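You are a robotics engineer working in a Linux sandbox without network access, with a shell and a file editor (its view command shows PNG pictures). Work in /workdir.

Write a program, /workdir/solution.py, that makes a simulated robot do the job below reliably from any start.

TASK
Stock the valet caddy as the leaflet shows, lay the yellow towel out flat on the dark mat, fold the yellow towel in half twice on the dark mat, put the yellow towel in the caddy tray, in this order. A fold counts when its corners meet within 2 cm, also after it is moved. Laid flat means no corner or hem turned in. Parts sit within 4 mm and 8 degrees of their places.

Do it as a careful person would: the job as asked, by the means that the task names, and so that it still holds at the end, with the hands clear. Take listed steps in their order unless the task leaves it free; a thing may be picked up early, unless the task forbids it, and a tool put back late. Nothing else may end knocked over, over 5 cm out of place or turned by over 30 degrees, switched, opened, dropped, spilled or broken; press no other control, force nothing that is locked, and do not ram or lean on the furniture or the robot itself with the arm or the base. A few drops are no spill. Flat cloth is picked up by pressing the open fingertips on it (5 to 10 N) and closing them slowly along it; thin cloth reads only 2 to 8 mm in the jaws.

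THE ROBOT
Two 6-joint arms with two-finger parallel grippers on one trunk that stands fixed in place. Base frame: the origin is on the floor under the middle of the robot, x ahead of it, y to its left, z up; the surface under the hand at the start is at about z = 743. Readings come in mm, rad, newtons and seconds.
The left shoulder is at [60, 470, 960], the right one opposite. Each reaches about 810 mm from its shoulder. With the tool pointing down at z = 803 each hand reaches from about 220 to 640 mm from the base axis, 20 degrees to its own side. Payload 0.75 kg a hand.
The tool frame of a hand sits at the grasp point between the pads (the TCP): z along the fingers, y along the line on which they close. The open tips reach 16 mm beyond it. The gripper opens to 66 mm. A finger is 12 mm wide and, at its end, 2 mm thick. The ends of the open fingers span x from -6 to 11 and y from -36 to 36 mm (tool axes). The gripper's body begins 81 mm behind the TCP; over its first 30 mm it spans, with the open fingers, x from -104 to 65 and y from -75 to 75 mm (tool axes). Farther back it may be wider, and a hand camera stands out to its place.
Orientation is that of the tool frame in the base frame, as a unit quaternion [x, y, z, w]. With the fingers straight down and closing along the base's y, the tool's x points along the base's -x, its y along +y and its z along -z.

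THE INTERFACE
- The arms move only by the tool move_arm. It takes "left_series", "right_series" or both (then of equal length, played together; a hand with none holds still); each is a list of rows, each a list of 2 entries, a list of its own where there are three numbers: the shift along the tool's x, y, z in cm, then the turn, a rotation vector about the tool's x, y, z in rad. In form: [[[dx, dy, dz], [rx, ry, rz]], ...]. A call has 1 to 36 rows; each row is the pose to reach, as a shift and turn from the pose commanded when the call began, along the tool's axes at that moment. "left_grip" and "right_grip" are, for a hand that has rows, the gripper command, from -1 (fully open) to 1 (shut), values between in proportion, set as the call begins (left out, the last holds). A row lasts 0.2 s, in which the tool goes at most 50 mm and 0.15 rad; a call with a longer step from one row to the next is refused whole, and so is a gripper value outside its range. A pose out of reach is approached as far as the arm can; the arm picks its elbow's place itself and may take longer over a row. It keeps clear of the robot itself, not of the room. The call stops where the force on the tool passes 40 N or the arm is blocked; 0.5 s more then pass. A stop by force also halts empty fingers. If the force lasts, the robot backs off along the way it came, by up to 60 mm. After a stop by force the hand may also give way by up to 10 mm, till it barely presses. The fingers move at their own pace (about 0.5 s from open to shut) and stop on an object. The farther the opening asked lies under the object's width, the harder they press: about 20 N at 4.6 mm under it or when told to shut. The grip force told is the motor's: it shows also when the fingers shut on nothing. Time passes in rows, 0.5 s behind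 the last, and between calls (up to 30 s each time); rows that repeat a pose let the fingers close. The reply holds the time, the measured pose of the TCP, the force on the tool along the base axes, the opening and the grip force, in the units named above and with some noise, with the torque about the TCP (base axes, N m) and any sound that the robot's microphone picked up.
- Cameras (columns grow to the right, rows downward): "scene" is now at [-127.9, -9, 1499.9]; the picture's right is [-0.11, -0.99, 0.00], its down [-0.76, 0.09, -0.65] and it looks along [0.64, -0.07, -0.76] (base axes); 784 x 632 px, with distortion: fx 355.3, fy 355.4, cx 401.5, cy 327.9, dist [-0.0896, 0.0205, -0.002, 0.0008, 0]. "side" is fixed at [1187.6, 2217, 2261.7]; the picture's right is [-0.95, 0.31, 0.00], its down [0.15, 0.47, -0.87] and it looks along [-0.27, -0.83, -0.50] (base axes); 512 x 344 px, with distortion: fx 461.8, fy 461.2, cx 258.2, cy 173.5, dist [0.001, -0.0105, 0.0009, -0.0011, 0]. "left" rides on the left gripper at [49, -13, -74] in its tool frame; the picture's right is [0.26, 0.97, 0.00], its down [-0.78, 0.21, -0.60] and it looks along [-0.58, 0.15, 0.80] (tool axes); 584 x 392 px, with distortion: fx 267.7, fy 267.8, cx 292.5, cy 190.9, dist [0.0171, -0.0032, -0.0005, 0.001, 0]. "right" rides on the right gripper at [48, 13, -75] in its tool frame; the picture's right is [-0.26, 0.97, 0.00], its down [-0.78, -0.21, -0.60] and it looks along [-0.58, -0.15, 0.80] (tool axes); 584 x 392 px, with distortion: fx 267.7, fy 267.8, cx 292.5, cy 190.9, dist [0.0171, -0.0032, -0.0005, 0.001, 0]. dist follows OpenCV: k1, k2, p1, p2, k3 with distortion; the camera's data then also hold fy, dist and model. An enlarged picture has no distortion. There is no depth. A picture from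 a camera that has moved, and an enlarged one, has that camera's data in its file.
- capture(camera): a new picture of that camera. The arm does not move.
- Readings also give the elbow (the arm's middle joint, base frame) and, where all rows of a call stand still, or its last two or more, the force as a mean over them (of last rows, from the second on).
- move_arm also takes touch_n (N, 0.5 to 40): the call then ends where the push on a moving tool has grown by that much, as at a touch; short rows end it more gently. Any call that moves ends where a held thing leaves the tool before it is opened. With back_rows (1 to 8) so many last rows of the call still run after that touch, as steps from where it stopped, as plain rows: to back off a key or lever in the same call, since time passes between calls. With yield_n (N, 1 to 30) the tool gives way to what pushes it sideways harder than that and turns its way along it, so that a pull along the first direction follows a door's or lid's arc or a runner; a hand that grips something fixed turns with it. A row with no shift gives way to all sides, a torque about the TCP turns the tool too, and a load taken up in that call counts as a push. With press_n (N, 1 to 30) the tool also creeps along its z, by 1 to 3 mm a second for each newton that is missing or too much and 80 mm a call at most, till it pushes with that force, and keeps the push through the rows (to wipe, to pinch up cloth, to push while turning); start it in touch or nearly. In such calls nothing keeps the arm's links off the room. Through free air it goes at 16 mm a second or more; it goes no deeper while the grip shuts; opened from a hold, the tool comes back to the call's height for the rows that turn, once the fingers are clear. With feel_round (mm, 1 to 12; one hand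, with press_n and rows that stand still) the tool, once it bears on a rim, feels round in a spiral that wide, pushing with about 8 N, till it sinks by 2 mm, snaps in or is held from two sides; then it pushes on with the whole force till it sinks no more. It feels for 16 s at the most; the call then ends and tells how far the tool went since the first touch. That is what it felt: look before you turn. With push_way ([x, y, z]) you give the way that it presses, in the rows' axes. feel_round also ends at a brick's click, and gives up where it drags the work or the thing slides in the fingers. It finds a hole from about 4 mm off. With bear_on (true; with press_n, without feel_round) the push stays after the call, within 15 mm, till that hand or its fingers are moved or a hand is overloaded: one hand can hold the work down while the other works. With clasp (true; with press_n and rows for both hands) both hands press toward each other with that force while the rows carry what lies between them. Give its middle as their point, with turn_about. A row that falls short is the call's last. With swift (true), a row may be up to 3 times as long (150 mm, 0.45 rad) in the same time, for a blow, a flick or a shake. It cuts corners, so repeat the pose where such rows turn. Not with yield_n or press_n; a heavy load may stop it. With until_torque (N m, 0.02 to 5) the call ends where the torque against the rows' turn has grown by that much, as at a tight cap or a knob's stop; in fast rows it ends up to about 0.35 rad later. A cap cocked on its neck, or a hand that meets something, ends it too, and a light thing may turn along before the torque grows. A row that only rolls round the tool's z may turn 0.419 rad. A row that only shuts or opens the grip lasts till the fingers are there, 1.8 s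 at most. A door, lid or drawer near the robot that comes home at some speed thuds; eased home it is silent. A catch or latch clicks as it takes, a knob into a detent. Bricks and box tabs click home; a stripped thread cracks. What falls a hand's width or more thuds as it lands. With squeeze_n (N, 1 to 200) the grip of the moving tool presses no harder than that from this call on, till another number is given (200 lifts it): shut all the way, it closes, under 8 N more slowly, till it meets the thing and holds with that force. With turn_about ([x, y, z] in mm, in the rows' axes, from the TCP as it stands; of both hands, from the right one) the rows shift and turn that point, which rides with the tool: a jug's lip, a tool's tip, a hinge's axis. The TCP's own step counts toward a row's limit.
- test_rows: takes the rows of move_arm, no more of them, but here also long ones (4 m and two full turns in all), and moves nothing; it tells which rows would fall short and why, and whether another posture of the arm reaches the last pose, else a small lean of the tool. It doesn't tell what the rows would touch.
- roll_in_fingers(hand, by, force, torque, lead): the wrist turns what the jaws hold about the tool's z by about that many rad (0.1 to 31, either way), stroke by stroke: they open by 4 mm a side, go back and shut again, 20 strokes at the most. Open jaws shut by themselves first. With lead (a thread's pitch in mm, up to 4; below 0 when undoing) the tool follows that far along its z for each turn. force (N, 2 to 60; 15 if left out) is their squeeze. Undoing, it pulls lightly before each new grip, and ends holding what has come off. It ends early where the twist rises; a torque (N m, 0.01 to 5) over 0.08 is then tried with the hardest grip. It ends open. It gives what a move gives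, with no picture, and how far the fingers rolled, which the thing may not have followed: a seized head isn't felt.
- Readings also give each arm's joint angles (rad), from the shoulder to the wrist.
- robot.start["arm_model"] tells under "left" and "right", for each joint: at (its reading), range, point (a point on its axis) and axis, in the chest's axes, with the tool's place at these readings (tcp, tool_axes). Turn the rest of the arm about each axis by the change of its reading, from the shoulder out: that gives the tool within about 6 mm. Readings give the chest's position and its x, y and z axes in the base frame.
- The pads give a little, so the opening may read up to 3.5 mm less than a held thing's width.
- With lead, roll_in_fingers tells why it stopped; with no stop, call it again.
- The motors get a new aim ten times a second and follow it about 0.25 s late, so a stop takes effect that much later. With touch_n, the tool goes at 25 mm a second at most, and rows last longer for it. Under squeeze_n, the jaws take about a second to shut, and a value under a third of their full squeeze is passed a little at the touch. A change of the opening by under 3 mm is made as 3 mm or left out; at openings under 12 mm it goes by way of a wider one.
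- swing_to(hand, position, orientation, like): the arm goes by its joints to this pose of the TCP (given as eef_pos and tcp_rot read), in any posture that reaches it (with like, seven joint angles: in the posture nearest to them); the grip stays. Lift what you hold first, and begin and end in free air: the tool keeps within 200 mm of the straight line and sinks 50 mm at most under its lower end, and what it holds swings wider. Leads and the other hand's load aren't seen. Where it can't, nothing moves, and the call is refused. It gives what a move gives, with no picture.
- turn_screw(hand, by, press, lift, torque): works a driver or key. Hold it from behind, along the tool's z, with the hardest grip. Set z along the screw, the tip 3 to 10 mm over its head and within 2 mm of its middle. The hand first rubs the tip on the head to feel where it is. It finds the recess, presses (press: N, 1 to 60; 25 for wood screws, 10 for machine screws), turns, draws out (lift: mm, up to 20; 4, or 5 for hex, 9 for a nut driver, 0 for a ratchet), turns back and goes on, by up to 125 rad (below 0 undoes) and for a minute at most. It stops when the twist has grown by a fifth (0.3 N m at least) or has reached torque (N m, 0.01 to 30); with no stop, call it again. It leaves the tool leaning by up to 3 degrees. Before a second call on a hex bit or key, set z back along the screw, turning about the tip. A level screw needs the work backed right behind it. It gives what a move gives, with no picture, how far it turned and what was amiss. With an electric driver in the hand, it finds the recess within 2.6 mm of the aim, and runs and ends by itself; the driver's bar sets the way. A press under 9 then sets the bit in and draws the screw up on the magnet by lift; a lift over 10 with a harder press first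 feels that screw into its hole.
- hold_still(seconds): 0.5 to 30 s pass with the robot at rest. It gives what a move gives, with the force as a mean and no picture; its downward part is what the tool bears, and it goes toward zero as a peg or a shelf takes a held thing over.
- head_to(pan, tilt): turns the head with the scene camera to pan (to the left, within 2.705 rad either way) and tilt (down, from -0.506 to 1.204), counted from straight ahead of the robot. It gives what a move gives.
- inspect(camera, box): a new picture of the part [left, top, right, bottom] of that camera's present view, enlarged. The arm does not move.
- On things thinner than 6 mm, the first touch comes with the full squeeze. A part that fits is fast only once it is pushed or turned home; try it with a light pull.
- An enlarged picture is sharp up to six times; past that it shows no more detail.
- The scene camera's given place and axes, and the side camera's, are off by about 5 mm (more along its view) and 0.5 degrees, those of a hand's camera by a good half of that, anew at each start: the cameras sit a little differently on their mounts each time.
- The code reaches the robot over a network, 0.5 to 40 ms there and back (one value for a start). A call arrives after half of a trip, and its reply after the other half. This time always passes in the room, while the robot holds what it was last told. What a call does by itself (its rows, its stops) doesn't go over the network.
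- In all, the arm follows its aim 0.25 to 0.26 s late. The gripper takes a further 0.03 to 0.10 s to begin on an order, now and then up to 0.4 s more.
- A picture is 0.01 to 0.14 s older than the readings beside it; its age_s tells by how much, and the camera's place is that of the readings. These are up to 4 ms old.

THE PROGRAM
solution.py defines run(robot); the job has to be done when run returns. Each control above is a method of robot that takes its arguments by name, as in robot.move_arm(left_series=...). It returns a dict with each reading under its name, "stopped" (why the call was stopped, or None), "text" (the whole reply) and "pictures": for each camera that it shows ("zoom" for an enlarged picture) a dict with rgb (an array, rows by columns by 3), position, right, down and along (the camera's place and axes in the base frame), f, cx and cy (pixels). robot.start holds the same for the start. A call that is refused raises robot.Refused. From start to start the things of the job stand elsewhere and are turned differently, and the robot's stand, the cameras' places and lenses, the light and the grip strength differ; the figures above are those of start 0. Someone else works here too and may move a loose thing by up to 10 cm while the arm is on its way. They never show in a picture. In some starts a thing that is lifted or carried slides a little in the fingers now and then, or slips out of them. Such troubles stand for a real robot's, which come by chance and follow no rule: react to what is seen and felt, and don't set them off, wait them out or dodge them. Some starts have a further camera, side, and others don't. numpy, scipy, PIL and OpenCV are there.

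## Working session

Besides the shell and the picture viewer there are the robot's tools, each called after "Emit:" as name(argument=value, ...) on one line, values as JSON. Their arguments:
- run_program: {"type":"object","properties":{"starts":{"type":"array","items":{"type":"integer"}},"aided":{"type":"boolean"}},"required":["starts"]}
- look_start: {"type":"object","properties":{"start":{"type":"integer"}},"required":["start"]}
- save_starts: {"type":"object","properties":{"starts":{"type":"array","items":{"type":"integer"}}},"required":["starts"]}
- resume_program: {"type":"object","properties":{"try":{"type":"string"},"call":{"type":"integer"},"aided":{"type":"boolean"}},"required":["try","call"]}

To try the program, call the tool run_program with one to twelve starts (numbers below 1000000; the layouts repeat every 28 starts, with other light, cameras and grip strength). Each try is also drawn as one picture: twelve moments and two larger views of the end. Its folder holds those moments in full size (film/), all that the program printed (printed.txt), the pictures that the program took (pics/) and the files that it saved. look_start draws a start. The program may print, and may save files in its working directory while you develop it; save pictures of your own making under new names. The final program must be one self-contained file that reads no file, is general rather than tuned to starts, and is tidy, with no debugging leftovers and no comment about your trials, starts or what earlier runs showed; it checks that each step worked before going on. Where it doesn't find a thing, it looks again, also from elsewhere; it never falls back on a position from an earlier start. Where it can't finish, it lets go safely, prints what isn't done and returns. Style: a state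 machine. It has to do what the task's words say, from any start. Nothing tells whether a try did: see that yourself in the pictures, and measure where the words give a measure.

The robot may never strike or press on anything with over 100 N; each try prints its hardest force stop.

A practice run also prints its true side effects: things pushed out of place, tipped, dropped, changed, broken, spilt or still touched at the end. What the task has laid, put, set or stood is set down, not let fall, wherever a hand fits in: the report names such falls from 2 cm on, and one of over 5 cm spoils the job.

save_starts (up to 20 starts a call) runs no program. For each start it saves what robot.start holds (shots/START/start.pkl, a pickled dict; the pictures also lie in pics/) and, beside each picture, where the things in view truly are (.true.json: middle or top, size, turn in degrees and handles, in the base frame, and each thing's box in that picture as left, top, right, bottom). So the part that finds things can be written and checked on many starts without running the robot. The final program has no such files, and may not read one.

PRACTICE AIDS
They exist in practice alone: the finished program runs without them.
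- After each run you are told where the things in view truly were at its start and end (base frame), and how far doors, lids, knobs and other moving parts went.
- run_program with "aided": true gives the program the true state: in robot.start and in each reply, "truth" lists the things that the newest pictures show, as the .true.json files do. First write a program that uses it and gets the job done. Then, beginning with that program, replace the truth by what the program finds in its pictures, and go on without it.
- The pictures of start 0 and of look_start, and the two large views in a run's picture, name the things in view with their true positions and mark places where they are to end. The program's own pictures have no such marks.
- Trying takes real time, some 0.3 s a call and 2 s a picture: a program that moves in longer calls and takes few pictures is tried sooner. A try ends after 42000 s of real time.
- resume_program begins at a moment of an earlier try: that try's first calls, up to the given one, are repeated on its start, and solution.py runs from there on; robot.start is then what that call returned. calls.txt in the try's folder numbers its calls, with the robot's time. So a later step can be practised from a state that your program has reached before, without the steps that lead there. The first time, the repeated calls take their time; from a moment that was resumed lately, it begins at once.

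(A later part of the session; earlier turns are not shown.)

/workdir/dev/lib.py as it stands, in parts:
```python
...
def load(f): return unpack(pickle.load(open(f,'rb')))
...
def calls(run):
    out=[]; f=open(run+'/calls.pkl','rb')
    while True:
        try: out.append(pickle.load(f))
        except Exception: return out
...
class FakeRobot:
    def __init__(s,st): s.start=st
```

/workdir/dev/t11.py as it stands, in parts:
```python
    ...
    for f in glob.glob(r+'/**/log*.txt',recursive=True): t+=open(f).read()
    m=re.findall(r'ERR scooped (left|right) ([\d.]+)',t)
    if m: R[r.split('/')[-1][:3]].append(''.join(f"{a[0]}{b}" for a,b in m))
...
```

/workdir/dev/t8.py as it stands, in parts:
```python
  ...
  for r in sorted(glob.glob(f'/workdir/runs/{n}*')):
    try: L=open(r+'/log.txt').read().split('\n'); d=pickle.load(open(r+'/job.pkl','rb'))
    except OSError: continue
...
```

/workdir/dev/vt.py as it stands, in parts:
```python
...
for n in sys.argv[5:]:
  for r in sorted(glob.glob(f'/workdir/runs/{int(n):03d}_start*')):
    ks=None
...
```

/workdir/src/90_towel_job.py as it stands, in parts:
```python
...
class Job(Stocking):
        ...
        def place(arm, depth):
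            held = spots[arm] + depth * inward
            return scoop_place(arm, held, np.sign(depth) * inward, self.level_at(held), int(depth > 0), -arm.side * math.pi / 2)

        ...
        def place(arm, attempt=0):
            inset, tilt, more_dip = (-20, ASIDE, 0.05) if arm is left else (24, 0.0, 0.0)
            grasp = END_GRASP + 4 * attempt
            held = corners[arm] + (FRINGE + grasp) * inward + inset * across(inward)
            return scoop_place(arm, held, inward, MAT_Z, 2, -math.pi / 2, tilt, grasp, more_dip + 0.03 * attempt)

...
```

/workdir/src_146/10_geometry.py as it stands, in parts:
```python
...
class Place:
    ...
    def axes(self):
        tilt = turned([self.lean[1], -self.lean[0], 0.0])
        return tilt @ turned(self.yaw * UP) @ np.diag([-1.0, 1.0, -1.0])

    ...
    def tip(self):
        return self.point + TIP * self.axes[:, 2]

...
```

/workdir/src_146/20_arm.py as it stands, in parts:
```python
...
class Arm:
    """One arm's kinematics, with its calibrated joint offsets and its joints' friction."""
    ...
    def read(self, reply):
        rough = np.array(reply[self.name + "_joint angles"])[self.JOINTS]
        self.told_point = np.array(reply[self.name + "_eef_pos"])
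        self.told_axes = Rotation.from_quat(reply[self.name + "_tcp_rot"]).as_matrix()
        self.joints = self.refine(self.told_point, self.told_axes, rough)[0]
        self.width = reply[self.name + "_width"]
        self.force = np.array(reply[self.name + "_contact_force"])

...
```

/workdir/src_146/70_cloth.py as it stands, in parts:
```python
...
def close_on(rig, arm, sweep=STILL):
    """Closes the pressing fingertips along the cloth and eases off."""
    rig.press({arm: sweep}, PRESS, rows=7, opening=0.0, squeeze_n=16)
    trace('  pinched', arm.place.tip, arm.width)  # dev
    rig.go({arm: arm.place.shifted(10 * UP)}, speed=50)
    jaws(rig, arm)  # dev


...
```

```bash
cd /workdir/runs; grep -v "  settle\|SAVED\|caddy\|grip gap" 146_start485/log.txt | cut -c1-250 | awk -F'[][ ]' '$2>=140' | head -48; echo;  grep -v "  settle\|SAVED\|caddy\|grip gap" 138_start465/log.txt | cut -c1-250 | awk -F'[][ ]' '$2>=90' | head -24; grep -l "not in the fingers" */log.txt
```

```text
[140 226s 268r]   shut 39.60 [-0.2,0.0,65.9] [-0.6,1.9,-1000.0]
[142 227s 270r]   held [-1.0,-0.66,0.4,-0.29] 0 0.47
[142 227s 270r]   carry at 848.00
[144 230s 274r]   held [-0.04,0.18,-0.02,4.08] 0 0.57
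[146 236s 282r]    ! move_arm stopped in row 6 (left hand): the held thing left the tool; the commanded pose is now the measured one
[146 236s 282r] TROUBLE a part is not in the fingers
[146 236s 282r] == FIND_CADDY
[151 245s 292r] == FIND_PARTS
[159 254s 304r] parts [red,[254.8,138.0],0.15] [black,[269.8,345.0],0.85] [white,[293.8,294.0],0.70] [green,[482.8,534.0],0.75] [purple,[332.8,399.0],0.78]
[167 267s 320r] parts [red,[284.8,111.0],0.50] [black,[269.8,345.0],0.91] [white,[293.8,291.0],0.84] [green,[482.8,534.0],0.73] [purple,[335.8,396.0],0.78]
[176 282s 338r] parts [red,[284.8,111.0],0.50] [black,[269.8,345.0],0.91] [white,[293.8,291.0],0.84] [green,[482.8,534.0],0.73] [purple,[335.8,396.0],0.78]
[176 282s 338r] == NEXT_PART
[176 282s 338r] == HAND_OVER
[179 290s 345r] red seen 0.70 [-9.0,-3.0] [0.8,-12.1,0.0]
[182 298s 351r]   shut 0.00 [0.6,1.3,66.0] [-1.5,0.1,-1000.0]
[183 299s 353r] TROUBLE a part is not in the fingers
[183 299s 353r] == FIND_CADDY
[188 307s 362r] == FIND_PARTS
[196 320s 377r] parts [red,[290.8,138.0],0.64] [black,[269.8,345.0],0.84] [white,[293.8,294.0],0.79] [green,[482.8,534.0],0.75] [purple,[332.8,396.0],0.77]
[204 332s 392r] parts [red,[290.8,132.0],0.44] [black,[269.8,345.0],0.88] [white,[293.8,294.0],0.85] [green,[485.8,537.0],0.71] [purple,[332.8,396.0],0.77]
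[213 352s 415r] parts [red,[317.8,39.0],0.47] [black,[269.8,345.0],0.88] [white,[293.8,294.0],0.85] [green,[485.8,537.0],0.71] [purple,[332.8,396.0],0.77]
[213 352s 415r] == NEXT_PART
[213 352s 415r] == HAND_OVER
[216 361s 423r] red seen 0.30 [-21.0,21.0] None
[216 361s 423r] TROUBLE the wheel cleaner bottle is not where it was
[216 361s 423r] == FIND_CADDY
[221 370s 432r] == FIND_PARTS
[229 384s 447r] parts [red,[155.8,-483.0],0.00] [black,[272.8,345.0],0.86] [white,[293.8,294.0],0.82] [green,[482.8,534.0],0.75] [purple,[332.8,396.0],0.77]
[237 404s 467r] parts [red,[284.8,114.0],0.48] [black,[272.8,345.0],0.86] [white,[293.8,294.0],0.85] [green,[482.8,534.0],0.73] [purple,[335.8,396.0],0.77]
[246 425s 488r] parts [red,[308.8,36.0],0.42] [black,[272.8,345.0],0.86] [white,[293.8,294.0],0.84] [green,[482.8,534.0],0.73] [purple,[335.8,396.0],0.77]
[246 425s 488r] == NEXT_PART
[246 425s 488r] == SEAT_PART
[248 431s 493r] red seen 0.54 [-27.0,-3.0] [-14.2,0.1,0.0]
[251 439s 500r]   shut 0.00 [-3.9,-1.8,59.3] [11.9,3.5,-999.9]
[252 440s 501r] TROUBLE a part is not in the fingers
[252 440s 501r] == FIND_CADDY
[257 451s 512r] == FIND_PARTS
[265 470s 531r] parts [red,[323.8,162.0],0.65] [black,[269.8,345.0],0.84] [white,[293.8,294.0],0.81] [green,[485.8,534.0],0.75] [purple,[335.8,396.0],0.78]
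[273 487s 547r] parts [red,[284.8,96.0],0.52] [black,[269.8,345.0],0.86] [white,[293.8,294.0],0.84] [green,[485.8,537.0],0.71] [purple,[335.8,396.0],0.79]
[282 509s 569r] parts [red,[305.8,24.0],0.52] [black,[269.8,345.0],0.86] [white,[293.8,294.0],0.84] [green,[485.8,537.0],0.71] [purple,[335.8,396.0],0.79]
[282 509s 569r] == NEXT_PART
[282 509s 569r] == SEAT_PART
[284 516s 578r] red seen 0.27 [-9.0,6.0] None
[284 516s 578r] TROUBLE the wheel cleaner bottle is not where it was
[284 516s 578r] == FIND_CADDY
[289 526s 587r] == FIND_PARTS
[297 550s 607r] parts [red,[293.8,138.0],0.89] [black,[269.8,345.0],0.85] [white,[293.8,294.0],0.80] [green,[482.8,534.0],0.76] [purple,[335.8,396.0],0.78]
[307 580s 633r] parts [red,[293.8,138.0],0.64] [black,[269.8,345.0],0.88] [white,[293.8,294.0],0.84] [green,[485.8,537.0],0.72] [purple,[335.8,396.0],0.78]

[91 146s 150r]   held [-0.06,-0.18,0.27,0.41] 0 0.51
[94 152s 157r]   held [0.16,0.18,-0.15,4.54] 0 0.54
[98 158s 164r]   enter False [0.8,0.3,-7.6] [2.2,-0.1,2.0]
[99 160s 166r]   sink False [-0.2,-0.7,-31.3] [2.0,-0.1,3.5]
[104 165s 171r] RESULT orange [0.9,127.1] 808.00 0 [453.00,-480.00,760.00]
[105 165s 171r]   seated orange 0.74
[105 165s 171r] == NEXT_PART
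[105 165s 171r] == HAND_OVER
[109 169s 175r] blue seen 0.73 [-6.0,0.0] [-1.67,-0.72,0.0]
[112 176s 181r]   shut 39.80 [-0.9,1.2,66.0] [0.6,3.1,-1000.0]
[114 178s 183r]   held [-1.06,-0.42,0.42,-0.58] 0 0.38
[114 178s 183r]   carry at 848.00
[115 180s 186r]    ! move_arm stopped in row 6 (left hand): the held thing left the tool; the commanded pose is now the measured one
[115 180s 186r] TROUBLE a part is not in the fingers
[115 180s 186r] == FIND_CADDY
[120 189s 196r] == FIND_PARTS
[128 199s 208r] parts [blue,[239.3,442.4],0.78] [red,[431.3,430.4],0.94] [black,[371.3,196.4],0.71] [white,[275.3,184.4],0.65] [green,[527.3,175.4],0.62] [purple,[335.3,394.4],0.79]
[137 220s 231r] parts [blue,[239.3,442.4],0.78] [red,[431.3,430.4],0.94] [black,[371.3,199.4],0.84] [white,[275.3,184.4],0.82] [green,[527.3,175.4],0.71] [purple,[335.3,394.4],0.78]
[146 236s 251r] parts [blue,[239.3,442.4],0.78] [red,[431.3,430.4],0.94] [black,[371.3,199.4],0.84] [white,[275.3,184.4],0.82] [green,[527.3,175.4],0.71] [purple,[335.3,394.4],0.78]
[146 236s 251r] == NEXT_PART
[146 236s 251r] == HAND_OVER
[150 245s 260r] blue seen 0.47 [-27.0,6.0] None
[150 245s 260r] TROUBLE the glass cleaner bottle is not where it was
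[150 245s 260r] == FIND_CADDY
019_start5/log.txt
044_start12/log.txt
044_start18/log.txt
044_start5/log.txt
046_start19/log.txt
046_start2/log.txt
048_start117/log.txt
114_start314/log.txt
135_start386/log.txt
138_start465/log.txt
146_start485/log.txt
```

```bash
cd /workdir/dev; sed -n 1,60p lib.py; cat > t12.py <<'E'
from lib import *
import glob,re
for n in sys.argv[1:]:
  for r in sorted(glob.glob(f'/workdir/runs/{int(n):03d}_start*')):
    L=open(r+'/log.txt').read().split('\n')
    hits=[(int(l[1:].split()[0]),l.split()[-2],l.split()[-1]) for l in L if 'ERR scooped' in l]
    if not hits: continue
    d=pickle.load(open(r+'/job.pkl','rb')); cs={c[0]:c for c in calls(r)}
    for c,name,w in hits:
        arm=Arm.__new__(Arm); st=d['start']
        try: Arm.__init__(arm,name,st)
        except KeyError: pass
        arm.offsets=d['arms'][name=='right']['offsets']
        seq=[k for k in range(c-8,c+1) if k in cs and cs[k][1]=='move_arm']
        close=[k for k in seq if cs[k][2].get('squeeze_n')][-1]; i=seq.index(close)
        o=[]
        for k in seq[max(i-2,0):i+2]:
            arm.read(cs[k][3]); p=arm.place; y=p.axes[:,1]*np.sign(p.axes[0,1])
            o.append(f"dip{y[2]:.3f} ({p.tip[0]:.0f},{p.tip[1]:.0f},{p.tip[2]-743:.1f}) w{arm.width:.0f}")
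        print(r[-12:],name[0],w,' | '.join(o),f"tilt{p.tilt:.2f}")
E
python3 t12.py 129 137 138 146 | grep " l "
```

```text
"""offline access to the program's code and to kept data"""
import glob,pickle,sys,os,json
import numpy as np, cv2
sys.path.insert(0,'/workdir/dev')
from common import truth,start,loadpic,grid
np.set_printoptions(linewidth=200,suppress=True,precision=2)
def trace(*a): pass
def keep(*a,**k): pass
for _f in sorted(glob.glob('/workdir/src/*.py')): exec(compile(open(_f).read(),_f,'exec'),globals())
def unpack(o):
    if isinstance(o,tuple) and len(o)==2 and isinstance(o[0],str):
        if o[0]=='View':
            v=View.__new__(View); v.__dict__.update(o[1]); v.rgb=cv2.imdecode(v.rgb,1); v.free=cv2.imdecode(v.free,0)>0; return v
        if o[0] in('Frame','Place'): return globals()[o[0]](**o[1])
    if isinstance(o,list): return [unpack(x) for x in o]
    if isinstance(o,dict): return {k:unpack(x) for k,x in o.items()}
    return o
def load(f): return unpack(pickle.load(open(f,'rb')))
def kept(run,tag): return [load(f) for f in sorted(glob.glob(f'{run}/dbg/*_{tag}.pkl'))]
def calls(run):
    out=[]; f=open(run+'/calls.pkl','rb')
    while True:
        try: out.append(pickle.load(f))
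        except Exception: return out
def runs(n): return sorted(glob.glob(f'/workdir/runs/{n:03d}_*'),key=lambda r:int(r.split('start')[-1].split('_')[0]) if r.split('start')[-1].split('_')[0].isdigit() else 0)
class FakeRobot:
    def __init__(s,st): s.start=st
129_start337 l 2.50 dip0.186 (288,-37,7.2) w42 | dip0.185 (288,-37,7.2) w42 | dip0.173 (304,-39,4.7) w2 | dip0.173 (308,-39,18.1) w2 tilt0.52
129_start339 l 0.00 dip0.174 (282,-37,11.0) w42 | dip0.175 (282,-38,11.1) w42 | dip0.181 (304,-44,8.2) w0 | dip0.173 (304,-43,21.0) w0 tilt0.53
129_start339 l 0.00 dip0.203 (283,-39,11.8) w46 | dip0.204 (283,-39,11.9) w47 | dip0.208 (307,-43,8.2) w0 | dip0.203 (308,-43,19.6) w0 tilt0.52
129_start339 l 0.00 dip0.231 (285,-37,13.1) w50 | dip0.233 (286,-38,13.0) w50 | dip0.235 (312,-42,8.5) w0 | dip0.235 (314,-44,24.6) w0 tilt0.53
129_start342 l 2.30 dip0.168 (289,-4,9.9) w42 | dip0.169 (290,-5,9.3) w42 | dip0.175 (314,-12,7.0) w2 | dip0.174 (315,-12,19.5) w2 tilt0.52
129_start345 l 0.00 dip0.172 (288,-17,8.8) w43 | dip0.168 (288,-16,8.7) w43 | dip0.166 (308,-16,6.9) w0 | dip0.168 (311,-15,19.3) w0 tilt0.52
129_start345 l 2.70 dip0.195 (289,-14,9.8) w46 | dip0.197 (289,-15,9.7) w46 | dip0.205 (316,-24,6.5) w3 | dip0.201 (315,-23,16.7) w3 tilt0.52
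129_start352 l 10.80 dip0.159 (287,-20,7.9) w43 | dip0.157 (287,-20,7.8) w42 | dip0.152 (306,-24,5.2) w11 | dip0.156 (309,-24,17.1) w11 tilt0.51
129_start355 l 2.00 dip0.181 (288,-32,9.5) w42 | dip0.181 (288,-32,9.5) w42 | dip0.182 (313,-33,6.1) w2 | dip0.179 (313,-33,16.5) w2 tilt0.53
129_start358 l 0.00 dip0.167 (292,-6,9.5) w42 | dip0.162 (292,-6,9.3) w42 | dip0.166 (315,-9,7.6) w0 | dip0.158 (315,-7,15.3) w0 tilt0.52
129_start358 l 2.30 dip0.208 (294,-7,10.9) w46 | dip0.206 (294,-8,10.9) w46 | dip0.207 (316,-11,7.1) w2 | dip0.199 (316,-11,16.2) w2 tilt0.52
129_start361 l 0.00 dip0.178 (290,8,10.3) w42 | dip0.173 (291,7,10.1) w41 | dip0.165 (305,8,6.1) w0 | dip0.168 (310,8,18.3) w0 tilt0.62
129_start361 l 2.00 dip0.202 (293,7,10.2) w46 | dip0.205 (294,6,9.7) w46 | dip0.214 (318,-1,6.1) w2 | dip0.208 (320,-0,17.9) w2 tilt0.53
137_start421 l 10.20 dip0.174 (291,-35,8.2) w43 | dip0.174 (292,-35,8.3) w43 | dip0.174 (312,-41,5.8) w11 | dip0.180 (315,-39,16.3) w10 tilt0.53
137_start424 l 10.20 dip0.176 (285,-39,9.1) w42 | dip0.181 (285,-40,9.3) w42 | dip0.175 (305,-41,6.2) w10 | dip0.173 (308,-40,16.5) w10 tilt0.53
137_start425 l 1.80 dip0.176 (319,-39,9.5) w42 | dip0.176 (319,-39,9.4) w42 | dip0.177 (343,-40,5.6) w2 | dip0.175 (343,-39,15.6) w2 tilt0.53
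137_start426 l 2.10 dip0.177 (286,-5,9.1) w42 | dip0.174 (286,-5,8.9) w42 | dip0.177 (304,-8,7.3) w3 | dip0.174 (307,-7,18.8) w2 tilt0.52
137_start428 l 3.60 dip0.175 (283,-49,9.5) w42 | dip0.179 (283,-49,9.5) w42 | dip0.171 (302,-51,6.5) w9 | dip0.170 (303,-50,19.7) w4 tilt0.52
137_start430 l 3.20 dip0.171 (291,-41,9.4) w42 | dip0.173 (292,-43,9.6) w42 | dip0.182 (316,-46,8.2) w3 | dip0.174 (316,-44,18.6) w3 tilt0.53
137_start433 l 1.20 dip0.175 (289,-32,8.3) w42 | dip0.171 (289,-32,8.0) w42 | dip0.166 (305,-34,5.3) w1 | dip0.169 (311,-34,19.0) w1 tilt0.52
137_start433 l 2.00 dip0.203 (292,-34,9.3) w46 | dip0.209 (294,-35,9.7) w46 | dip0.212 (319,-39,5.8) w3 | dip0.208 (320,-38,18.8) w2 tilt0.54
137_start436 l 3.10 dip0.175 (285,-16,8.1) w42 | dip0.175 (285,-16,8.1) w42 | dip0.172 (305,-22,5.5) w4 | dip0.169 (307,-20,14.5) w3 tilt0.52
137_start439 l 2.30 dip0.176 (285,-43,9.4) w42 | dip0.177 (286,-43,9.2) w42 | dip0.176 (304,-44,7.3) w4 | dip0.179 (309,-42,18.4) w2 tilt0.52
137_start444 l 3.60 dip0.175 (321,-34,10.1) w42 | dip0.179 (322,-36,10.1) w43 | dip0.181 (345,-36,6.9) w4 | dip0.173 (346,-33,15.7) w4 tilt0.53
137_start445 l 9.40 dip0.178 (292,-11,9.2) w42 | dip0.179 (292,-12,9.3) w42 | dip0.180 (312,-16,6.7) w10 | dip0.173 (314,-13,15.4) w9 tilt0.52
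138_start450 l 0.00 dip0.170 (323,-37,8.3) w42 | dip0.171 (323,-38,8.5) w42 | dip0.172 (342,-37,4.5) w0 | dip0.171 (348,-35,16.5) w0 tilt0.52
138_start450 l 0.00 dip0.214 (327,-39,9.8) w46 | dip0.214 (327,-39,9.7) w46 | dip0.205 (348,-38,4.7) w0 | dip0.210 (351,-37,16.5) w0 tilt0.52
138_start450 l 1.30 dip0.234 (328,-41,11.1) w50 | dip0.236 (330,-43,11.0) w50 | dip0.232 (356,-44,5.3) w2 | dip0.233 (358,-41,15.9) w1 tilt0.52
138_start451 l 2.90 dip0.175 (285,-41,10.6) w42 | dip0.176 (286,-41,10.6) w42 | dip0.181 (306,-44,6.9) w3 | dip0.177 (308,-42,15.7) w3 tilt0.52
138_start455 l 0.00 dip0.174 (318,-44,10.2) w42 | dip0.175 (319,-45,10.3) w42 | dip0.175 (337,-41,6.1) w0 | dip0.173 (342,-39,19.5) w0 tilt0.52
138_start455 l 1.90 dip0.205 (320,-45,11.4) w45 | dip0.207 (321,-46,11.5) w46 | dip0.209 (343,-44,6.9) w2 | dip0.204 (346,-44,20.9) w2 tilt0.53
138_start457 l 2.60 dip0.175 (291,-9,8.5) w42 | dip0.171 (292,-10,8.4) w42 | dip0.173 (311,-9,5.7) w3 | dip0.172 (315,-9,18.9) w3 tilt0.52
138_start457 l 3.00 dip0.173 (290,-11,9.0) w42 | dip0.175 (291,-13,8.4) w42 | dip0.181 (315,-17,7.0) w4 | dip0.176 (314,-18,19.0) w3 tilt0.53
138_start460 l 8.20 dip0.180 (286,-37,10.2) w42 | dip0.180 (286,-37,10.2) w42 | dip0.175 (302,-36,7.4) w9 | dip0.176 (306,-35,17.1) w8 tilt0.52
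138_start460 l 4.00 dip0.170 (289,-47,10.0) w42 | dip0.172 (290,-49,9.8) w42 | dip0.175 (312,-52,7.3) w4 | dip0.178 (314,-49,18.6) w4 tilt0.53
138_start460 l 2.30 dip0.176 (285,-37,10.1) w42 | dip0.178 (286,-37,10.1) w42 | dip0.176 (309,-42,7.5) w2 | dip0.176 (310,-42,18.2) w2 tilt0.53
138_start462 l 2.40 dip0.184 (286,-34,9.4) w42 | dip0.184 (286,-34,9.4) w42 | dip0.176 (306,-41,6.6) w3 | dip0.180 (308,-39,20.3) w2 tilt0.53
138_start463 l 1.90 dip0.162 (283,-28,8.8) w42 | dip0.163 (283,-28,8.8) w42 | dip0.172 (308,-34,6.3) w11 | dip0.171 (310,-33,17.1) w2 tilt0.52
138_start466 l 1.90 dip0.178 (284,-43,10.6) w42 | dip0.179 (284,-43,10.7) w42 | dip0.176 (306,-47,9.6) w2 | dip0.180 (309,-46,21.7) w2 tilt0.53
138_start466 l 1.80 dip0.177 (280,-46,10.7) w42 | dip0.176 (280,-46,10.6) w42 | dip0.177 (304,-46,9.5) w2 | dip0.178 (305,-45,21.4) w2 tilt0.53
138_start470 l 1.80 dip0.163 (282,2,9.6) w42 | dip0.164 (282,1,9.6) w43 | dip0.174 (307,-7,7.4) w2 | dip0.171 (307,-5,16.1) w2 tilt0.52
138_start471 l 2.20 dip0.167 (286,-2,9.8) w42 | dip0.165 (286,-2,9.8) w42 | dip0.161 (306,-6,7.5) w2 | dip0.163 (308,-6,20.5) w2 tilt0.52
146_start477 l 2.40 dip0.172 (284,-42,7.7) w42 | dip0.174 (284,-42,7.8) w42 | dip0.180 (307,-47,5.8) w2 | dip0.177 (307,-45,20.7) w2 tilt0.53
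146_start480 l 10.40 dip0.167 (283,-42,9.5) w42 | dip0.170 (284,-44,9.5) w42 | dip0.177 (306,-48,7.2) w11 | dip0.175 (309,-46,17.8) w10 tilt0.53
146_start481 l 1.90 dip0.181 (310,-44,9.9) w42 | dip0.181 (310,-44,9.9) w42 | dip0.185 (331,-47,6.3) w2 | dip0.178 (331,-43,15.1) w2 tilt0.53
146_start482 l 0.00 dip0.169 (290,1,10.0) w42 | dip0.173 (292,-1,9.4) w42 | dip0.179 (316,-5,6.9) w0 | dip0.177 (316,-5,18.2) w0 tilt0.53
146_start482 l 2.00 dip0.190 (293,2,9.8) w46 | dip0.190 (294,0,10.1) w46 | dip0.195 (318,-7,6.8) w2 | dip0.191 (319,-7,19.7) w2 tilt0.52
146_start486 l 2.10 dip0.171 (283,-47,9.9) w42 | dip0.174 (283,-48,9.9) w42 | dip0.175 (306,-52,6.9) w2 | dip0.165 (305,-50,14.9) w2 tilt0.51
146_start492 l 0.00 dip0.173 (291,-6,9.0) w42 | dip0.168 (291,-7,8.3) w42 | dip0.169 (311,-9,6.3) w0 | dip0.175 (312,-10,17.6) w0 tilt0.52
146_start492 l 2.30 dip0.193 (294,-7,9.5) w46 | dip0.197 (294,-7,9.6) w46 | dip0.185 (312,-13,5.8) w9 | dip0.187 (315,-14,18.6) w2 tilt0.51
146_start495 l 0.00 dip0.176 (286,-29,9.4) w42 | dip0.176 (286,-29,9.4) w42 | dip0.173 (304,-28,5.5) w0 | dip0.175 (308,-27,18.7) w0 tilt0.52
146_start495 l 0.00 dip0.206 (288,-30,10.6) w46 | dip0.205 (288,-30,10.5) w46 | dip0.208 (313,-27,5.7) w0 | dip0.209 (315,-27,19.0) w0 tilt0.52
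146_start495 l 3.60 dip0.233 (290,-28,11.6) w50 | dip0.233 (290,-29,11.6) w50 | dip0.229 (315,-29,6.5) w3 | dip0.229 (316,-30,20.8) w4 tilt0.51
146_start501 l 2.20 dip0.167 (287,5,9.1) w42 | dip0.169 (287,5,9.1) w42 | dip0.178 (311,-2,6.6) w2 | dip0.169 (311,-1,18.6) w2 tilt0.53
```

```bash
cd /workdir/dev; cat > t13.py <<'E'
from lib import *
import glob,re
rows=[]
for n in sys.argv[1:]:
  for r in sorted(glob.glob(f'/workdir/runs/{int(n):03d}_start*')):
    L=open(r+'/log.txt').read().split('\n')
    num=lambda l:int(l[1:].split()[0])
    o=[i for i,l in enumerate(L) if '== OPEN_OUT' in l]
    if not o: continue
    o=o[0]; dd=[i for i,l in enumerate(L[:o]) if '== DRAW_OUT' in l]; sc=[i for i,l in enumerate(L) if i>o and 'TOWEL scan' in l]
    if not sc: continue
    d=pickle.load(open(r+'/job.pkl','rb')); cs={c[0]:c for c in calls(r)}
    def A(name,k):
        arm=Arm.__new__(Arm)
        try: Arm.__init__(arm,name,d['start'])
        except KeyError: pass
        arm.offsets=d['arms'][name=='right']['offsets']; arm.read(cs[k][3]); return arm
    l2=[num(l) for l in L[o:] if 'TOWEL laid2' in l]
    if not l2: continue
    e=max(k for k in cs if k<=l2[0] and cs[k][1]=='move_arm'); s=''
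    for name in('left','right'):
        k=max(k for k in cs if k<=num(L[o]) and cs[k][1]=='move_arm' and cs[k][2].get('squeeze_n') and name+'_series' in cs[k][2])
        a=A(name,k); b=A(name,e); s+=f" {name[0]} pinch tilt {a.place.tilt:5.2f} w{a.width:4.1f} laid yaw {b.place.yaw:5.2f} tilt {b.place.tilt:5.2f} w{b.width:4.1f}|"
    m=[l for l in L[sc[0]:] if 'measures' in l][0]; st=int(r.split('start')[1])
    rows.append((st%28,f"L{st%28:2d} {n} {st} D{len(dd)}{s} open {L[sc[0]].split('open')[1].split()[0]} {m.split('] ')[2].split(' ',1)[1]}] rag{float(m.split('rag')[1].split()[0]):.0f}"))
for _,s in sorted(rows): print(s)
E
python3 t13.py 129 135 136 137 138 146
```

```text
L 0 129 336 D1 l pinch tilt  0.01 w 4.2 laid yaw -1.58 tilt  0.01 w 3.5| r pinch tilt  0.01 w 2.4 laid yaw  1.57 tilt  0.01 w 2.4| open 0.76 [-30.8,-9.0,18.1,-94.5] rag30
L 0 136 392 D1 l pinch tilt  0.01 w 3.4 laid yaw -1.58 tilt  0.00 w 3.3| r pinch tilt  0.00 w10.5 laid yaw  1.57 tilt  0.01 w 2.4| open 0.40 [-81.9,55.8,-107.7,-241.3] rag39
L 0 138 448 D1 l pinch tilt  0.01 w 3.5 laid yaw -1.58 tilt  0.01 w 3.5| r pinch tilt  0.02 w 2.3 laid yaw  1.57 tilt  0.00 w 2.3| open 0.81 [-42.4,-23.3,2.1,-50.1] rag26
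L 1 129 337 D1 l pinch tilt  0.01 w 2.1 laid yaw -1.58 tilt  0.01 w 2.1| r pinch tilt  0.00 w 2.3 laid yaw  1.58 tilt  0.00 w 2.3| open 1.00 [0.63,3.08,-3.53,-4.5] rag6
L 1 136 393 D1 l pinch tilt  0.01 w 2.2 laid yaw -1.57 tilt  0.01 w 2.2| r pinch tilt  0.01 w 2.2 laid yaw  1.57 tilt  0.01 w 2.2| open 0.99 [4.7,3.4,-7.0,-5.4] rag10
L 1 137 421 D1 l pinch tilt  0.01 w 8.3 laid yaw -1.57 tilt  0.00 w 2.4| r pinch tilt  0.00 w 2.6 laid yaw  1.57 tilt  0.00 w 2.6| open 0.96 [-12.6,4.0,-9.1,-5.5] rag6
L 1 146 477 D1 l pinch tilt  0.02 w 2.4 laid yaw -1.56 tilt -0.00 w 2.4| r pinch tilt  0.00 w 2.4 laid yaw  1.57 tilt -0.00 w 2.4| open 1.00 [-0.6,1.7,-10.1,-4.9] rag3
L 2 135 366 D1 l pinch tilt  0.00 w 2.1 laid yaw -1.57 tilt  0.01 w 2.1| r pinch tilt  0.00 w 2.5 laid yaw  1.58 tilt  0.01 w 2.5| open 0.92 [-21.6,14.2,-19.6,-27.0] rag13
L 2 138 450 D1 l pinch tilt  0.00 w 2.3 laid yaw -1.58 tilt  0.00 w 2.3| r pinch tilt  0.03 w 2.3 laid yaw  1.57 tilt  0.00 w 2.3| open 0.99 [1.0,4.5,-6.3,-5.6] rag5
L 3 129 339 D1 l pinch tilt  0.01 w 2.3 laid yaw -1.57 tilt  0.00 w 2.3| r pinch tilt  0.13 w 2.5 laid yaw  1.57 tilt  0.01 w 2.3| open 0.94 [2.9,9.8,-3.5,-42.1] rag17
L 3 135 367 D1 l pinch tilt  0.01 w 2.2 laid yaw -1.57 tilt  0.01 w 2.2| r pinch tilt  0.11 w 2.3 laid yaw  1.57 tilt  0.01 w 2.3| open 0.86 [-37.1,12.4,-4.1,-63.4] rag21
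L 3 138 451 D1 l pinch tilt  0.01 w 2.6 laid yaw -1.57 tilt  0.00 w 2.2| r pinch tilt  0.01 w 2.6 laid yaw  1.57 tilt  0.01 w 2.6| open 0.93 [-36.3,3.2,-16.4,-7.9] rag25
L 3 146 479 D1 l pinch tilt  0.01 w 2.3 laid yaw -1.58 tilt  0.01 w 2.3| r pinch tilt  0.02 w 2.3 laid yaw  1.57 tilt  0.00 w 2.3| open 0.93 [-39.9,3.2,-7.8,-5.7] rag24
L 4 129 340 D1 l pinch tilt  0.00 w 7.8 laid yaw -1.59 tilt  0.00 w 2.3| r pinch tilt  0.02 w10.0 laid yaw  1.57 tilt  0.00 w 2.3| open 0.82 [-47.7,1.8,-64.8,-5.6] rag13
L 4 135 368 D1 l pinch tilt  0.00 w 4.3 laid yaw -1.58 tilt  0.01 w 2.3| r pinch tilt  0.00 w 2.6 laid yaw  1.57 tilt  0.00 w 2.3| open 0.88 [-49.0,1.2,-34.1,-5.4] rag19
L 4 136 396 D1 l pinch tilt  0.00 w 2.4 laid yaw -1.58 tilt  0.00 w 2.4| r pinch tilt  0.01 w 2.0 laid yaw  1.57 tilt -0.00 w 2.2| open 0.94 [-22.0,1.4,-14.2,-4.0] rag15
L 4 137 424 D1 l pinch tilt  0.01 w 2.4 laid yaw -1.58 tilt -0.00 w 2.4| r pinch tilt  0.00 w 2.4 laid yaw  1.57 tilt  0.00 w 2.4| open 0.94 [-22.8,3.8,-16.3,-4.7] rag19
L 4 146 480 D1 l pinch tilt  0.00 w 2.6 laid yaw -1.58 tilt  0.00 w 2.6| r pinch tilt  0.01 w 2.2 laid yaw  1.57 tilt  0.00 w 2.2| open 0.95 [-26.9,1.1,-8.4,-4.4] rag21
L 5 135 369 D1 l pinch tilt  0.00 w 2.2 laid yaw -1.58 tilt  0.14 w 2.2| r pinch tilt  0.01 w 2.2 laid yaw  1.57 tilt  0.01 w 2.2| open 0.84 [-69.6,-6.3,-38.0,-3.8] rag31
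L 5 136 397 D1 l pinch tilt  0.00 w 2.3 laid yaw -1.58 tilt  0.01 w 2.3| r pinch tilt -0.00 w 2.6 laid yaw  1.57 tilt -0.00 w 2.6| open 0.94 [-26.0,1.7,-7.3,-9.0] rag5
L 5 137 425 D2 l pinch tilt  0.00 w 2.8 laid yaw  1.58 tilt -0.01 w 2.5| r pinch tilt  0.01 w 2.5 laid yaw  1.56 tilt  0.00 w 2.5| open 0.94 [-22.2,6.5,-3.1,-16.4] rag10
L 5 146 481 D1 l pinch tilt  0.00 w 2.7 laid yaw -1.57 tilt  0.00 w 2.7| r pinch tilt  0.00 w 2.5 laid yaw  1.58 tilt -0.00 w 2.5| open 0.94 [-5.8,-5.2,-5.4,-38.8] rag34
L 6 129 342 D1 l pinch tilt  0.00 w 2.3 laid yaw -1.58 tilt  0.00 w 2.3| r pinch tilt  0.32 w 2.3 laid yaw  1.57 tilt  0.01 w 2.3| open 1.00 [-3.8,0.44,0.38,-2.81] rag4
L 6 136 398 D1 l pinch tilt  0.01 w 2.2 laid yaw -1.58 tilt  0.01 w 2.2| r pinch tilt  0.31 w 2.4 laid yaw  1.57 tilt  0.00 w 2.4| open 0.99 [-10.9,-0.6,-0.1,-1.0] rag5
L 6 137 426 D1 l pinch tilt -0.00 w 2.4 laid yaw -1.58 tilt  0.01 w 2.4| r pinch tilt  0.31 w 2.4 laid yaw  1.57 tilt  0.01 w 2.4| open 0.99 [-6.9,3.1,-9.3,-2.7] rag4
L 6 146 482 D1 l pinch tilt  0.01 w 2.2 laid yaw -1.57 tilt  0.01 w 2.2| r pinch tilt  0.37 w 2.2 laid yaw  1.57 tilt  0.00 w 2.2| open 1.00 [-2.65,1.62,-1.05,-4.29] rag3
L 7 135 371 D2 l pinch tilt  0.37 w 2.6 laid yaw -1.58 tilt  0.02 w 2.3| r pinch tilt -0.00 w 8.7 laid yaw  1.58 tilt  0.01 w 3.5| open 0.82 [-40.5,-1.9,-60.0,-2.0] rag21
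L 7 138 455 D1 l pinch tilt  0.01 w 2.2 laid yaw -1.58 tilt  0.00 w 2.2| r pinch tilt  0.01 w 2.6 laid yaw  1.56 tilt  0.01 w 2.6| open 0.94 [-0.7,17.9,-12.6,-39.6] rag32
L 8 135 372 D1 l pinch tilt  0.00 w 2.2 laid yaw -1.58 tilt  0.02 w 2.2| r pinch tilt  0.01 w 2.4 laid yaw  1.58 tilt  0.01 w 2.4| open 0.83 [-51.7,9.5,-38.8,-41.0] rag26
L 8 136 400 D1 l pinch tilt  0.00 w 2.4 laid yaw -1.58 tilt  0.01 w 2.2| r pinch tilt  0.00 w 2.4 laid yaw  1.57 tilt  0.01 w 2.4| open 0.90 [-23.2,11.4,-9.6,-53.2] rag35
L 8 137 428 D1 l pinch tilt  0.00 w 2.6 laid yaw -1.58 tilt  0.01 w 2.4| r pinch tilt  0.02 w 2.4 laid yaw  1.57 tilt  0.00 w 2.4| open 0.91 [-2.1,-0.9,-17.1,-39.2] rag24
L 9 129 345 D1 l pinch tilt  0.00 w 2.3 laid yaw -1.57 tilt -0.00 w 2.3| r pinch tilt  0.27 w 2.3 laid yaw  1.57 tilt  0.00 w 2.3| open 0.91 [9.6,14.1,-3.3,-70.2] rag15
L 9 138 457 D1 l pinch tilt  0.01 w 2.3 laid yaw -1.56 tilt  0.00 w 2.3| r pinch tilt  0.27 w 2.3 laid yaw  1.57 tilt  0.01 w 2.3| open 0.92 [-28.4,-3.2,-30.7,-1.9] rag24
L10 129 346 D1 l pinch tilt  0.00 w 2.0 laid yaw -1.57 tilt  0.02 w 2.0| r pinch tilt  0.00 w 2.2 laid yaw  1.57 tilt  0.01 w 2.2| open 0.94 [-17.5,-0.1,-25.3,-3.1] rag19
L10 135 374 D1 l pinch tilt  0.00 w 2.3 laid yaw -1.59 tilt  0.03 w 2.3| r pinch tilt  0.01 w 5.2 laid yaw  1.58 tilt  0.01 w 1.7| open 0.95 [-1.0,10.1,-13.5,-18.5] rag13
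L10 137 430 D1 l pinch tilt  0.00 w 2.3 laid yaw -1.59 tilt  0.01 w 2.3| r pinch tilt  0.02 w 2.3 laid yaw  1.57 tilt  0.01 w 2.3| open 0.97 [0.2,4.3,-7.7,-10.9] rag5
L10 146 486 D1 l pinch tilt  0.00 w 2.4 laid yaw -1.59 tilt  0.01 w 2.4| r pinch tilt  0.00 w 2.4 laid yaw  1.57 tilt  0.00 w 2.4| open 0.99 [-0.7,1.7,-0.3,-7.4] rag4
L11 135 375 D1 l pinch tilt -0.00 w 7.9 laid yaw -1.58 tilt  0.02 w 2.3| r pinch tilt  0.26 w 2.3 laid yaw  1.57 tilt  0.02 w 2.3| open 0.85 [-63.1,2.2,-25.6,-15.5] rag22
L11 136 403 D1 l pinch tilt -0.01 w 2.1 laid yaw -1.58 tilt -0.00 w 2.3| r pinch tilt  0.41 w 2.5 laid yaw  1.57 tilt  0.01 w 2.5| open 0.89 [-32.8,0.5,-34.2,-20.4] rag26
L11 137 431 D1 l pinch tilt -0.00 w 2.4 laid yaw -1.57 tilt -0.00 w 2.2| r pinch tilt  0.31 w 2.4 laid yaw  1.57 tilt  0.00 w 2.4| open 0.89 [-39.5,3.2,-26.4,-3.8] rag6
L12 138 460 D1 l pinch tilt  0.01 w 2.3 laid yaw -1.59 tilt  0.00 w 2.3| r pinch tilt  0.01 w 2.3 laid yaw  1.56 tilt  0.00 w 2.3| open 0.97 [-8.2,4.2,4.5,-7.5] rag4
L13 129 349 D1 l pinch tilt  0.00 w 2.3 laid yaw -1.58 tilt  0.00 w 2.3| r pinch tilt  0.01 w 2.7 laid yaw  1.57 tilt  0.00 w 2.7| open 1.00 [-2.1,3.4,-0.3,-6.1] rag6
L13 136 405 D1 l pinch tilt  0.01 w 2.2 laid yaw -1.58 tilt  0.01 w 2.2| r pinch tilt  0.00 w 2.5 laid yaw  1.57 tilt -0.00 w 2.2| open 0.95 [-16.9,2.9,-17.0,-5.9] rag12
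L13 137 433 D1 l pinch tilt  0.01 w 3.5 laid yaw -1.57 tilt  0.00 w 2.3| r pinch tilt  0.01 w 2.3 laid yaw  1.56 tilt  0.01 w 2.3| open 0.96 [-7.7,-0.2,-19.5,-7.6] rag15
L13 146 489 D1 l pinch tilt  0.01 w 2.2 laid yaw -1.58 tilt  0.01 w 2.2| r pinch tilt  0.01 w 2.2 laid yaw  1.57 tilt  0.00 w 2.2| open 0.99 [3.0,3.4,-8.9,-3.3] rag24
L14 135 378 D2 l pinch tilt  0.06 w 2.4 laid yaw -1.58 tilt  0.01 w 2.2| r pinch tilt  0.01 w 2.4 laid yaw  1.57 tilt  0.01 w 2.4| open 0.92 [-31.9,-8.7,-8.8,-7.6] rag15
L14 138 462 D1 l pinch tilt -0.00 w 2.4 laid yaw -1.58 tilt -0.00 w 2.3| r pinch tilt  0.02 w 2.3 laid yaw  1.57 tilt  0.01 w 2.2| open 0.88 [-30.0,-4.7,-38.9,-4.5] rag7
L15 138 463 D1 l pinch tilt  0.01 w 2.5 laid yaw -1.58 tilt -0.00 w 2.3| r pinch tilt  0.01 w 2.3 laid yaw  1.57 tilt  0.00 w 2.3| open 0.97 [-17.0,2.4,-1.3,-13.6] rag16
L16 129 352 D1 l pinch tilt  0.01 w 2.3 laid yaw -1.59 tilt -0.00 w 2.2| r pinch tilt  0.21 w 2.3 laid yaw  1.57 tilt  0.01 w 2.3| open 0.98 [-4.7,3.6,-2.3,-9.2] rag5
L16 137 436 D1 l pinch tilt  0.01 w 2.3 laid yaw -1.58 tilt  0.00 w 2.3| r pinch tilt  0.25 w 2.3 laid yaw  1.57 tilt  0.01 w 2.3| open 0.95 [-13.1,1.3,-18.0,-9.7] rag4
L16 146 492 D1 l pinch tilt -0.00 w 2.3 laid yaw -1.58 tilt -0.00 w 2.3| r pinch tilt  0.32 w 2.1 laid yaw  1.57 tilt  0.00 w 2.1| open 0.98 [-3.4,3.1,-1.0,-8.5] rag4
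L18 138 466 D1 l pinch tilt -0.00 w 2.4 laid yaw -1.58 tilt  0.00 w 2.3| r pinch tilt  0.01 w 2.5 laid yaw  1.57 tilt  0.01 w 2.5| open 0.99 [-8.4,3.0,-5.3,0.5] rag4
L19 129 355 D1 l pinch tilt  0.00 w 2.2 laid yaw -1.58 tilt -0.00 w 2.2| r pinch tilt  0.05 w 2.2 laid yaw  1.57 tilt  0.00 w 2.2| open 0.95 [-12.9,-0.4,-21.0,-5.9] rag13
L19 135 383 D2 l pinch tilt  0.00 w 2.2 laid yaw -1.58 tilt  0.01 w 2.2| r pinch tilt  0.12 w 2.2 laid yaw  1.57 tilt  0.00 w 2.2| open 0.96 [-10.2,-10.0,-1.9,-5.8] rag7
L19 136 411 D1 l pinch tilt  0.01 w 2.2 laid yaw -1.57 tilt  0.00 w 2.2| r pinch tilt  0.07 w 3.7 laid yaw  1.57 tilt  0.01 w 2.2| open 0.99 [-4.09,3.09,-1.22,-4.69] rag6
L19 137 439 D1 l pinch tilt  0.00 w 2.3 laid yaw -1.58 tilt  0.01 w 2.3| r pinch tilt  0.02 w 2.6 laid yaw  1.57 tilt  0.00 w 2.3| open 1.00 [-1.7,-0.9,-7.1,-3.8] rag5
L19 146 495 D1 l pinch tilt  0.01 w 2.4 laid yaw -1.58 tilt  0.00 w 2.4| r pinch tilt  0.05 w 2.4 laid yaw  1.57 tilt  0.00 w 2.4| open 0.99 [2.0,1.2,-7.2,-3.7] rag7
L20 146 496 D1 l pinch tilt  0.02 w 2.3 laid yaw -1.58 tilt -0.00 w 2.3| r pinch tilt  0.01 w 2.5 laid yaw  1.56 tilt -0.00 w 2.3| open 0.98 [-10.2,-2.7,-5.0,-4.4] rag5
L22 129 358 D1 l pinch tilt  0.01 w 2.3 laid yaw -1.58 tilt  0.01 w 2.3| r pinch tilt  0.36 w 2.5 laid yaw  1.57 tilt  0.00 w 2.3| open 0.88 [-29.5,-4.6,-25.7,-37.7] rag29
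L22 136 414 D4 l pinch tilt  0.00 w 2.0 laid yaw -1.56 tilt  0.01 w 2.0| r pinch tilt -0.42 w 2.9 laid yaw  1.27 tilt  0.01 w 2.6| open 0.78 [-8.0,-34.5,-83.0,7.9] rag45
L22 138 470 D1 l pinch tilt -0.00 w 2.2 laid yaw -1.57 tilt  0.00 w 2.2| r pinch tilt  0.52 w 2.4 laid yaw  1.56 tilt  0.00 w 2.2| open 0.81 [-45.4,-50.8,7.9,-42.0] rag28
L23 138 471 D1 l pinch tilt -0.01 w 2.2 laid yaw -1.58 tilt -0.00 w 2.2| r pinch tilt  0.27 w 2.2 laid yaw  1.57 tilt  0.00 w 2.2| open 0.99 [1.9,1.0,-1.8,-5.4] rag4
L24 136 416 D1 l pinch tilt  0.01 w 2.1 laid yaw -1.58 tilt  0.01 w 2.1| r pinch tilt  0.01 w 2.6 laid yaw  1.57 tilt  0.00 w 2.3| open 0.90 [2.8,7.9,-55.2,-3.9] rag15
L24 137 444 D1 l pinch tilt  0.01 w10.1 laid yaw -1.58 tilt  0.00 w 2.4| r pinch tilt  0.02 w 2.4 laid yaw  1.57 tilt  0.01 w 2.4| open 0.96 [-17.7,3.2,-7.9,-3.0] rag7
L25 129 361 D1 l pinch tilt -0.01 w 2.4 laid yaw -1.56 tilt -0.00 w 2.4| r pinch tilt  0.31 w 2.4 laid yaw  1.56 tilt -0.00 w 2.4| open 0.95 [-11.8,0.3,-21.1,-3.4] rag16
L25 137 445 D1 l pinch tilt -0.00 w 2.2 laid yaw -1.59 tilt  0.00 w 2.2| r pinch tilt  0.36 w 2.2 laid yaw  1.57 tilt -0.00 w 2.2| open 0.93 [-36.5,-6.2,-9.9,-0.3] rag27
L25 146 501 D1 l pinch tilt -0.01 w 2.2 laid yaw -1.56 tilt -0.00 w 2.2| r pinch tilt  0.32 w 2.2 laid yaw  1.57 tilt -0.00 w 2.2| open 0.99 [2.6,0.3,-1.9,-5.7] rag6
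```

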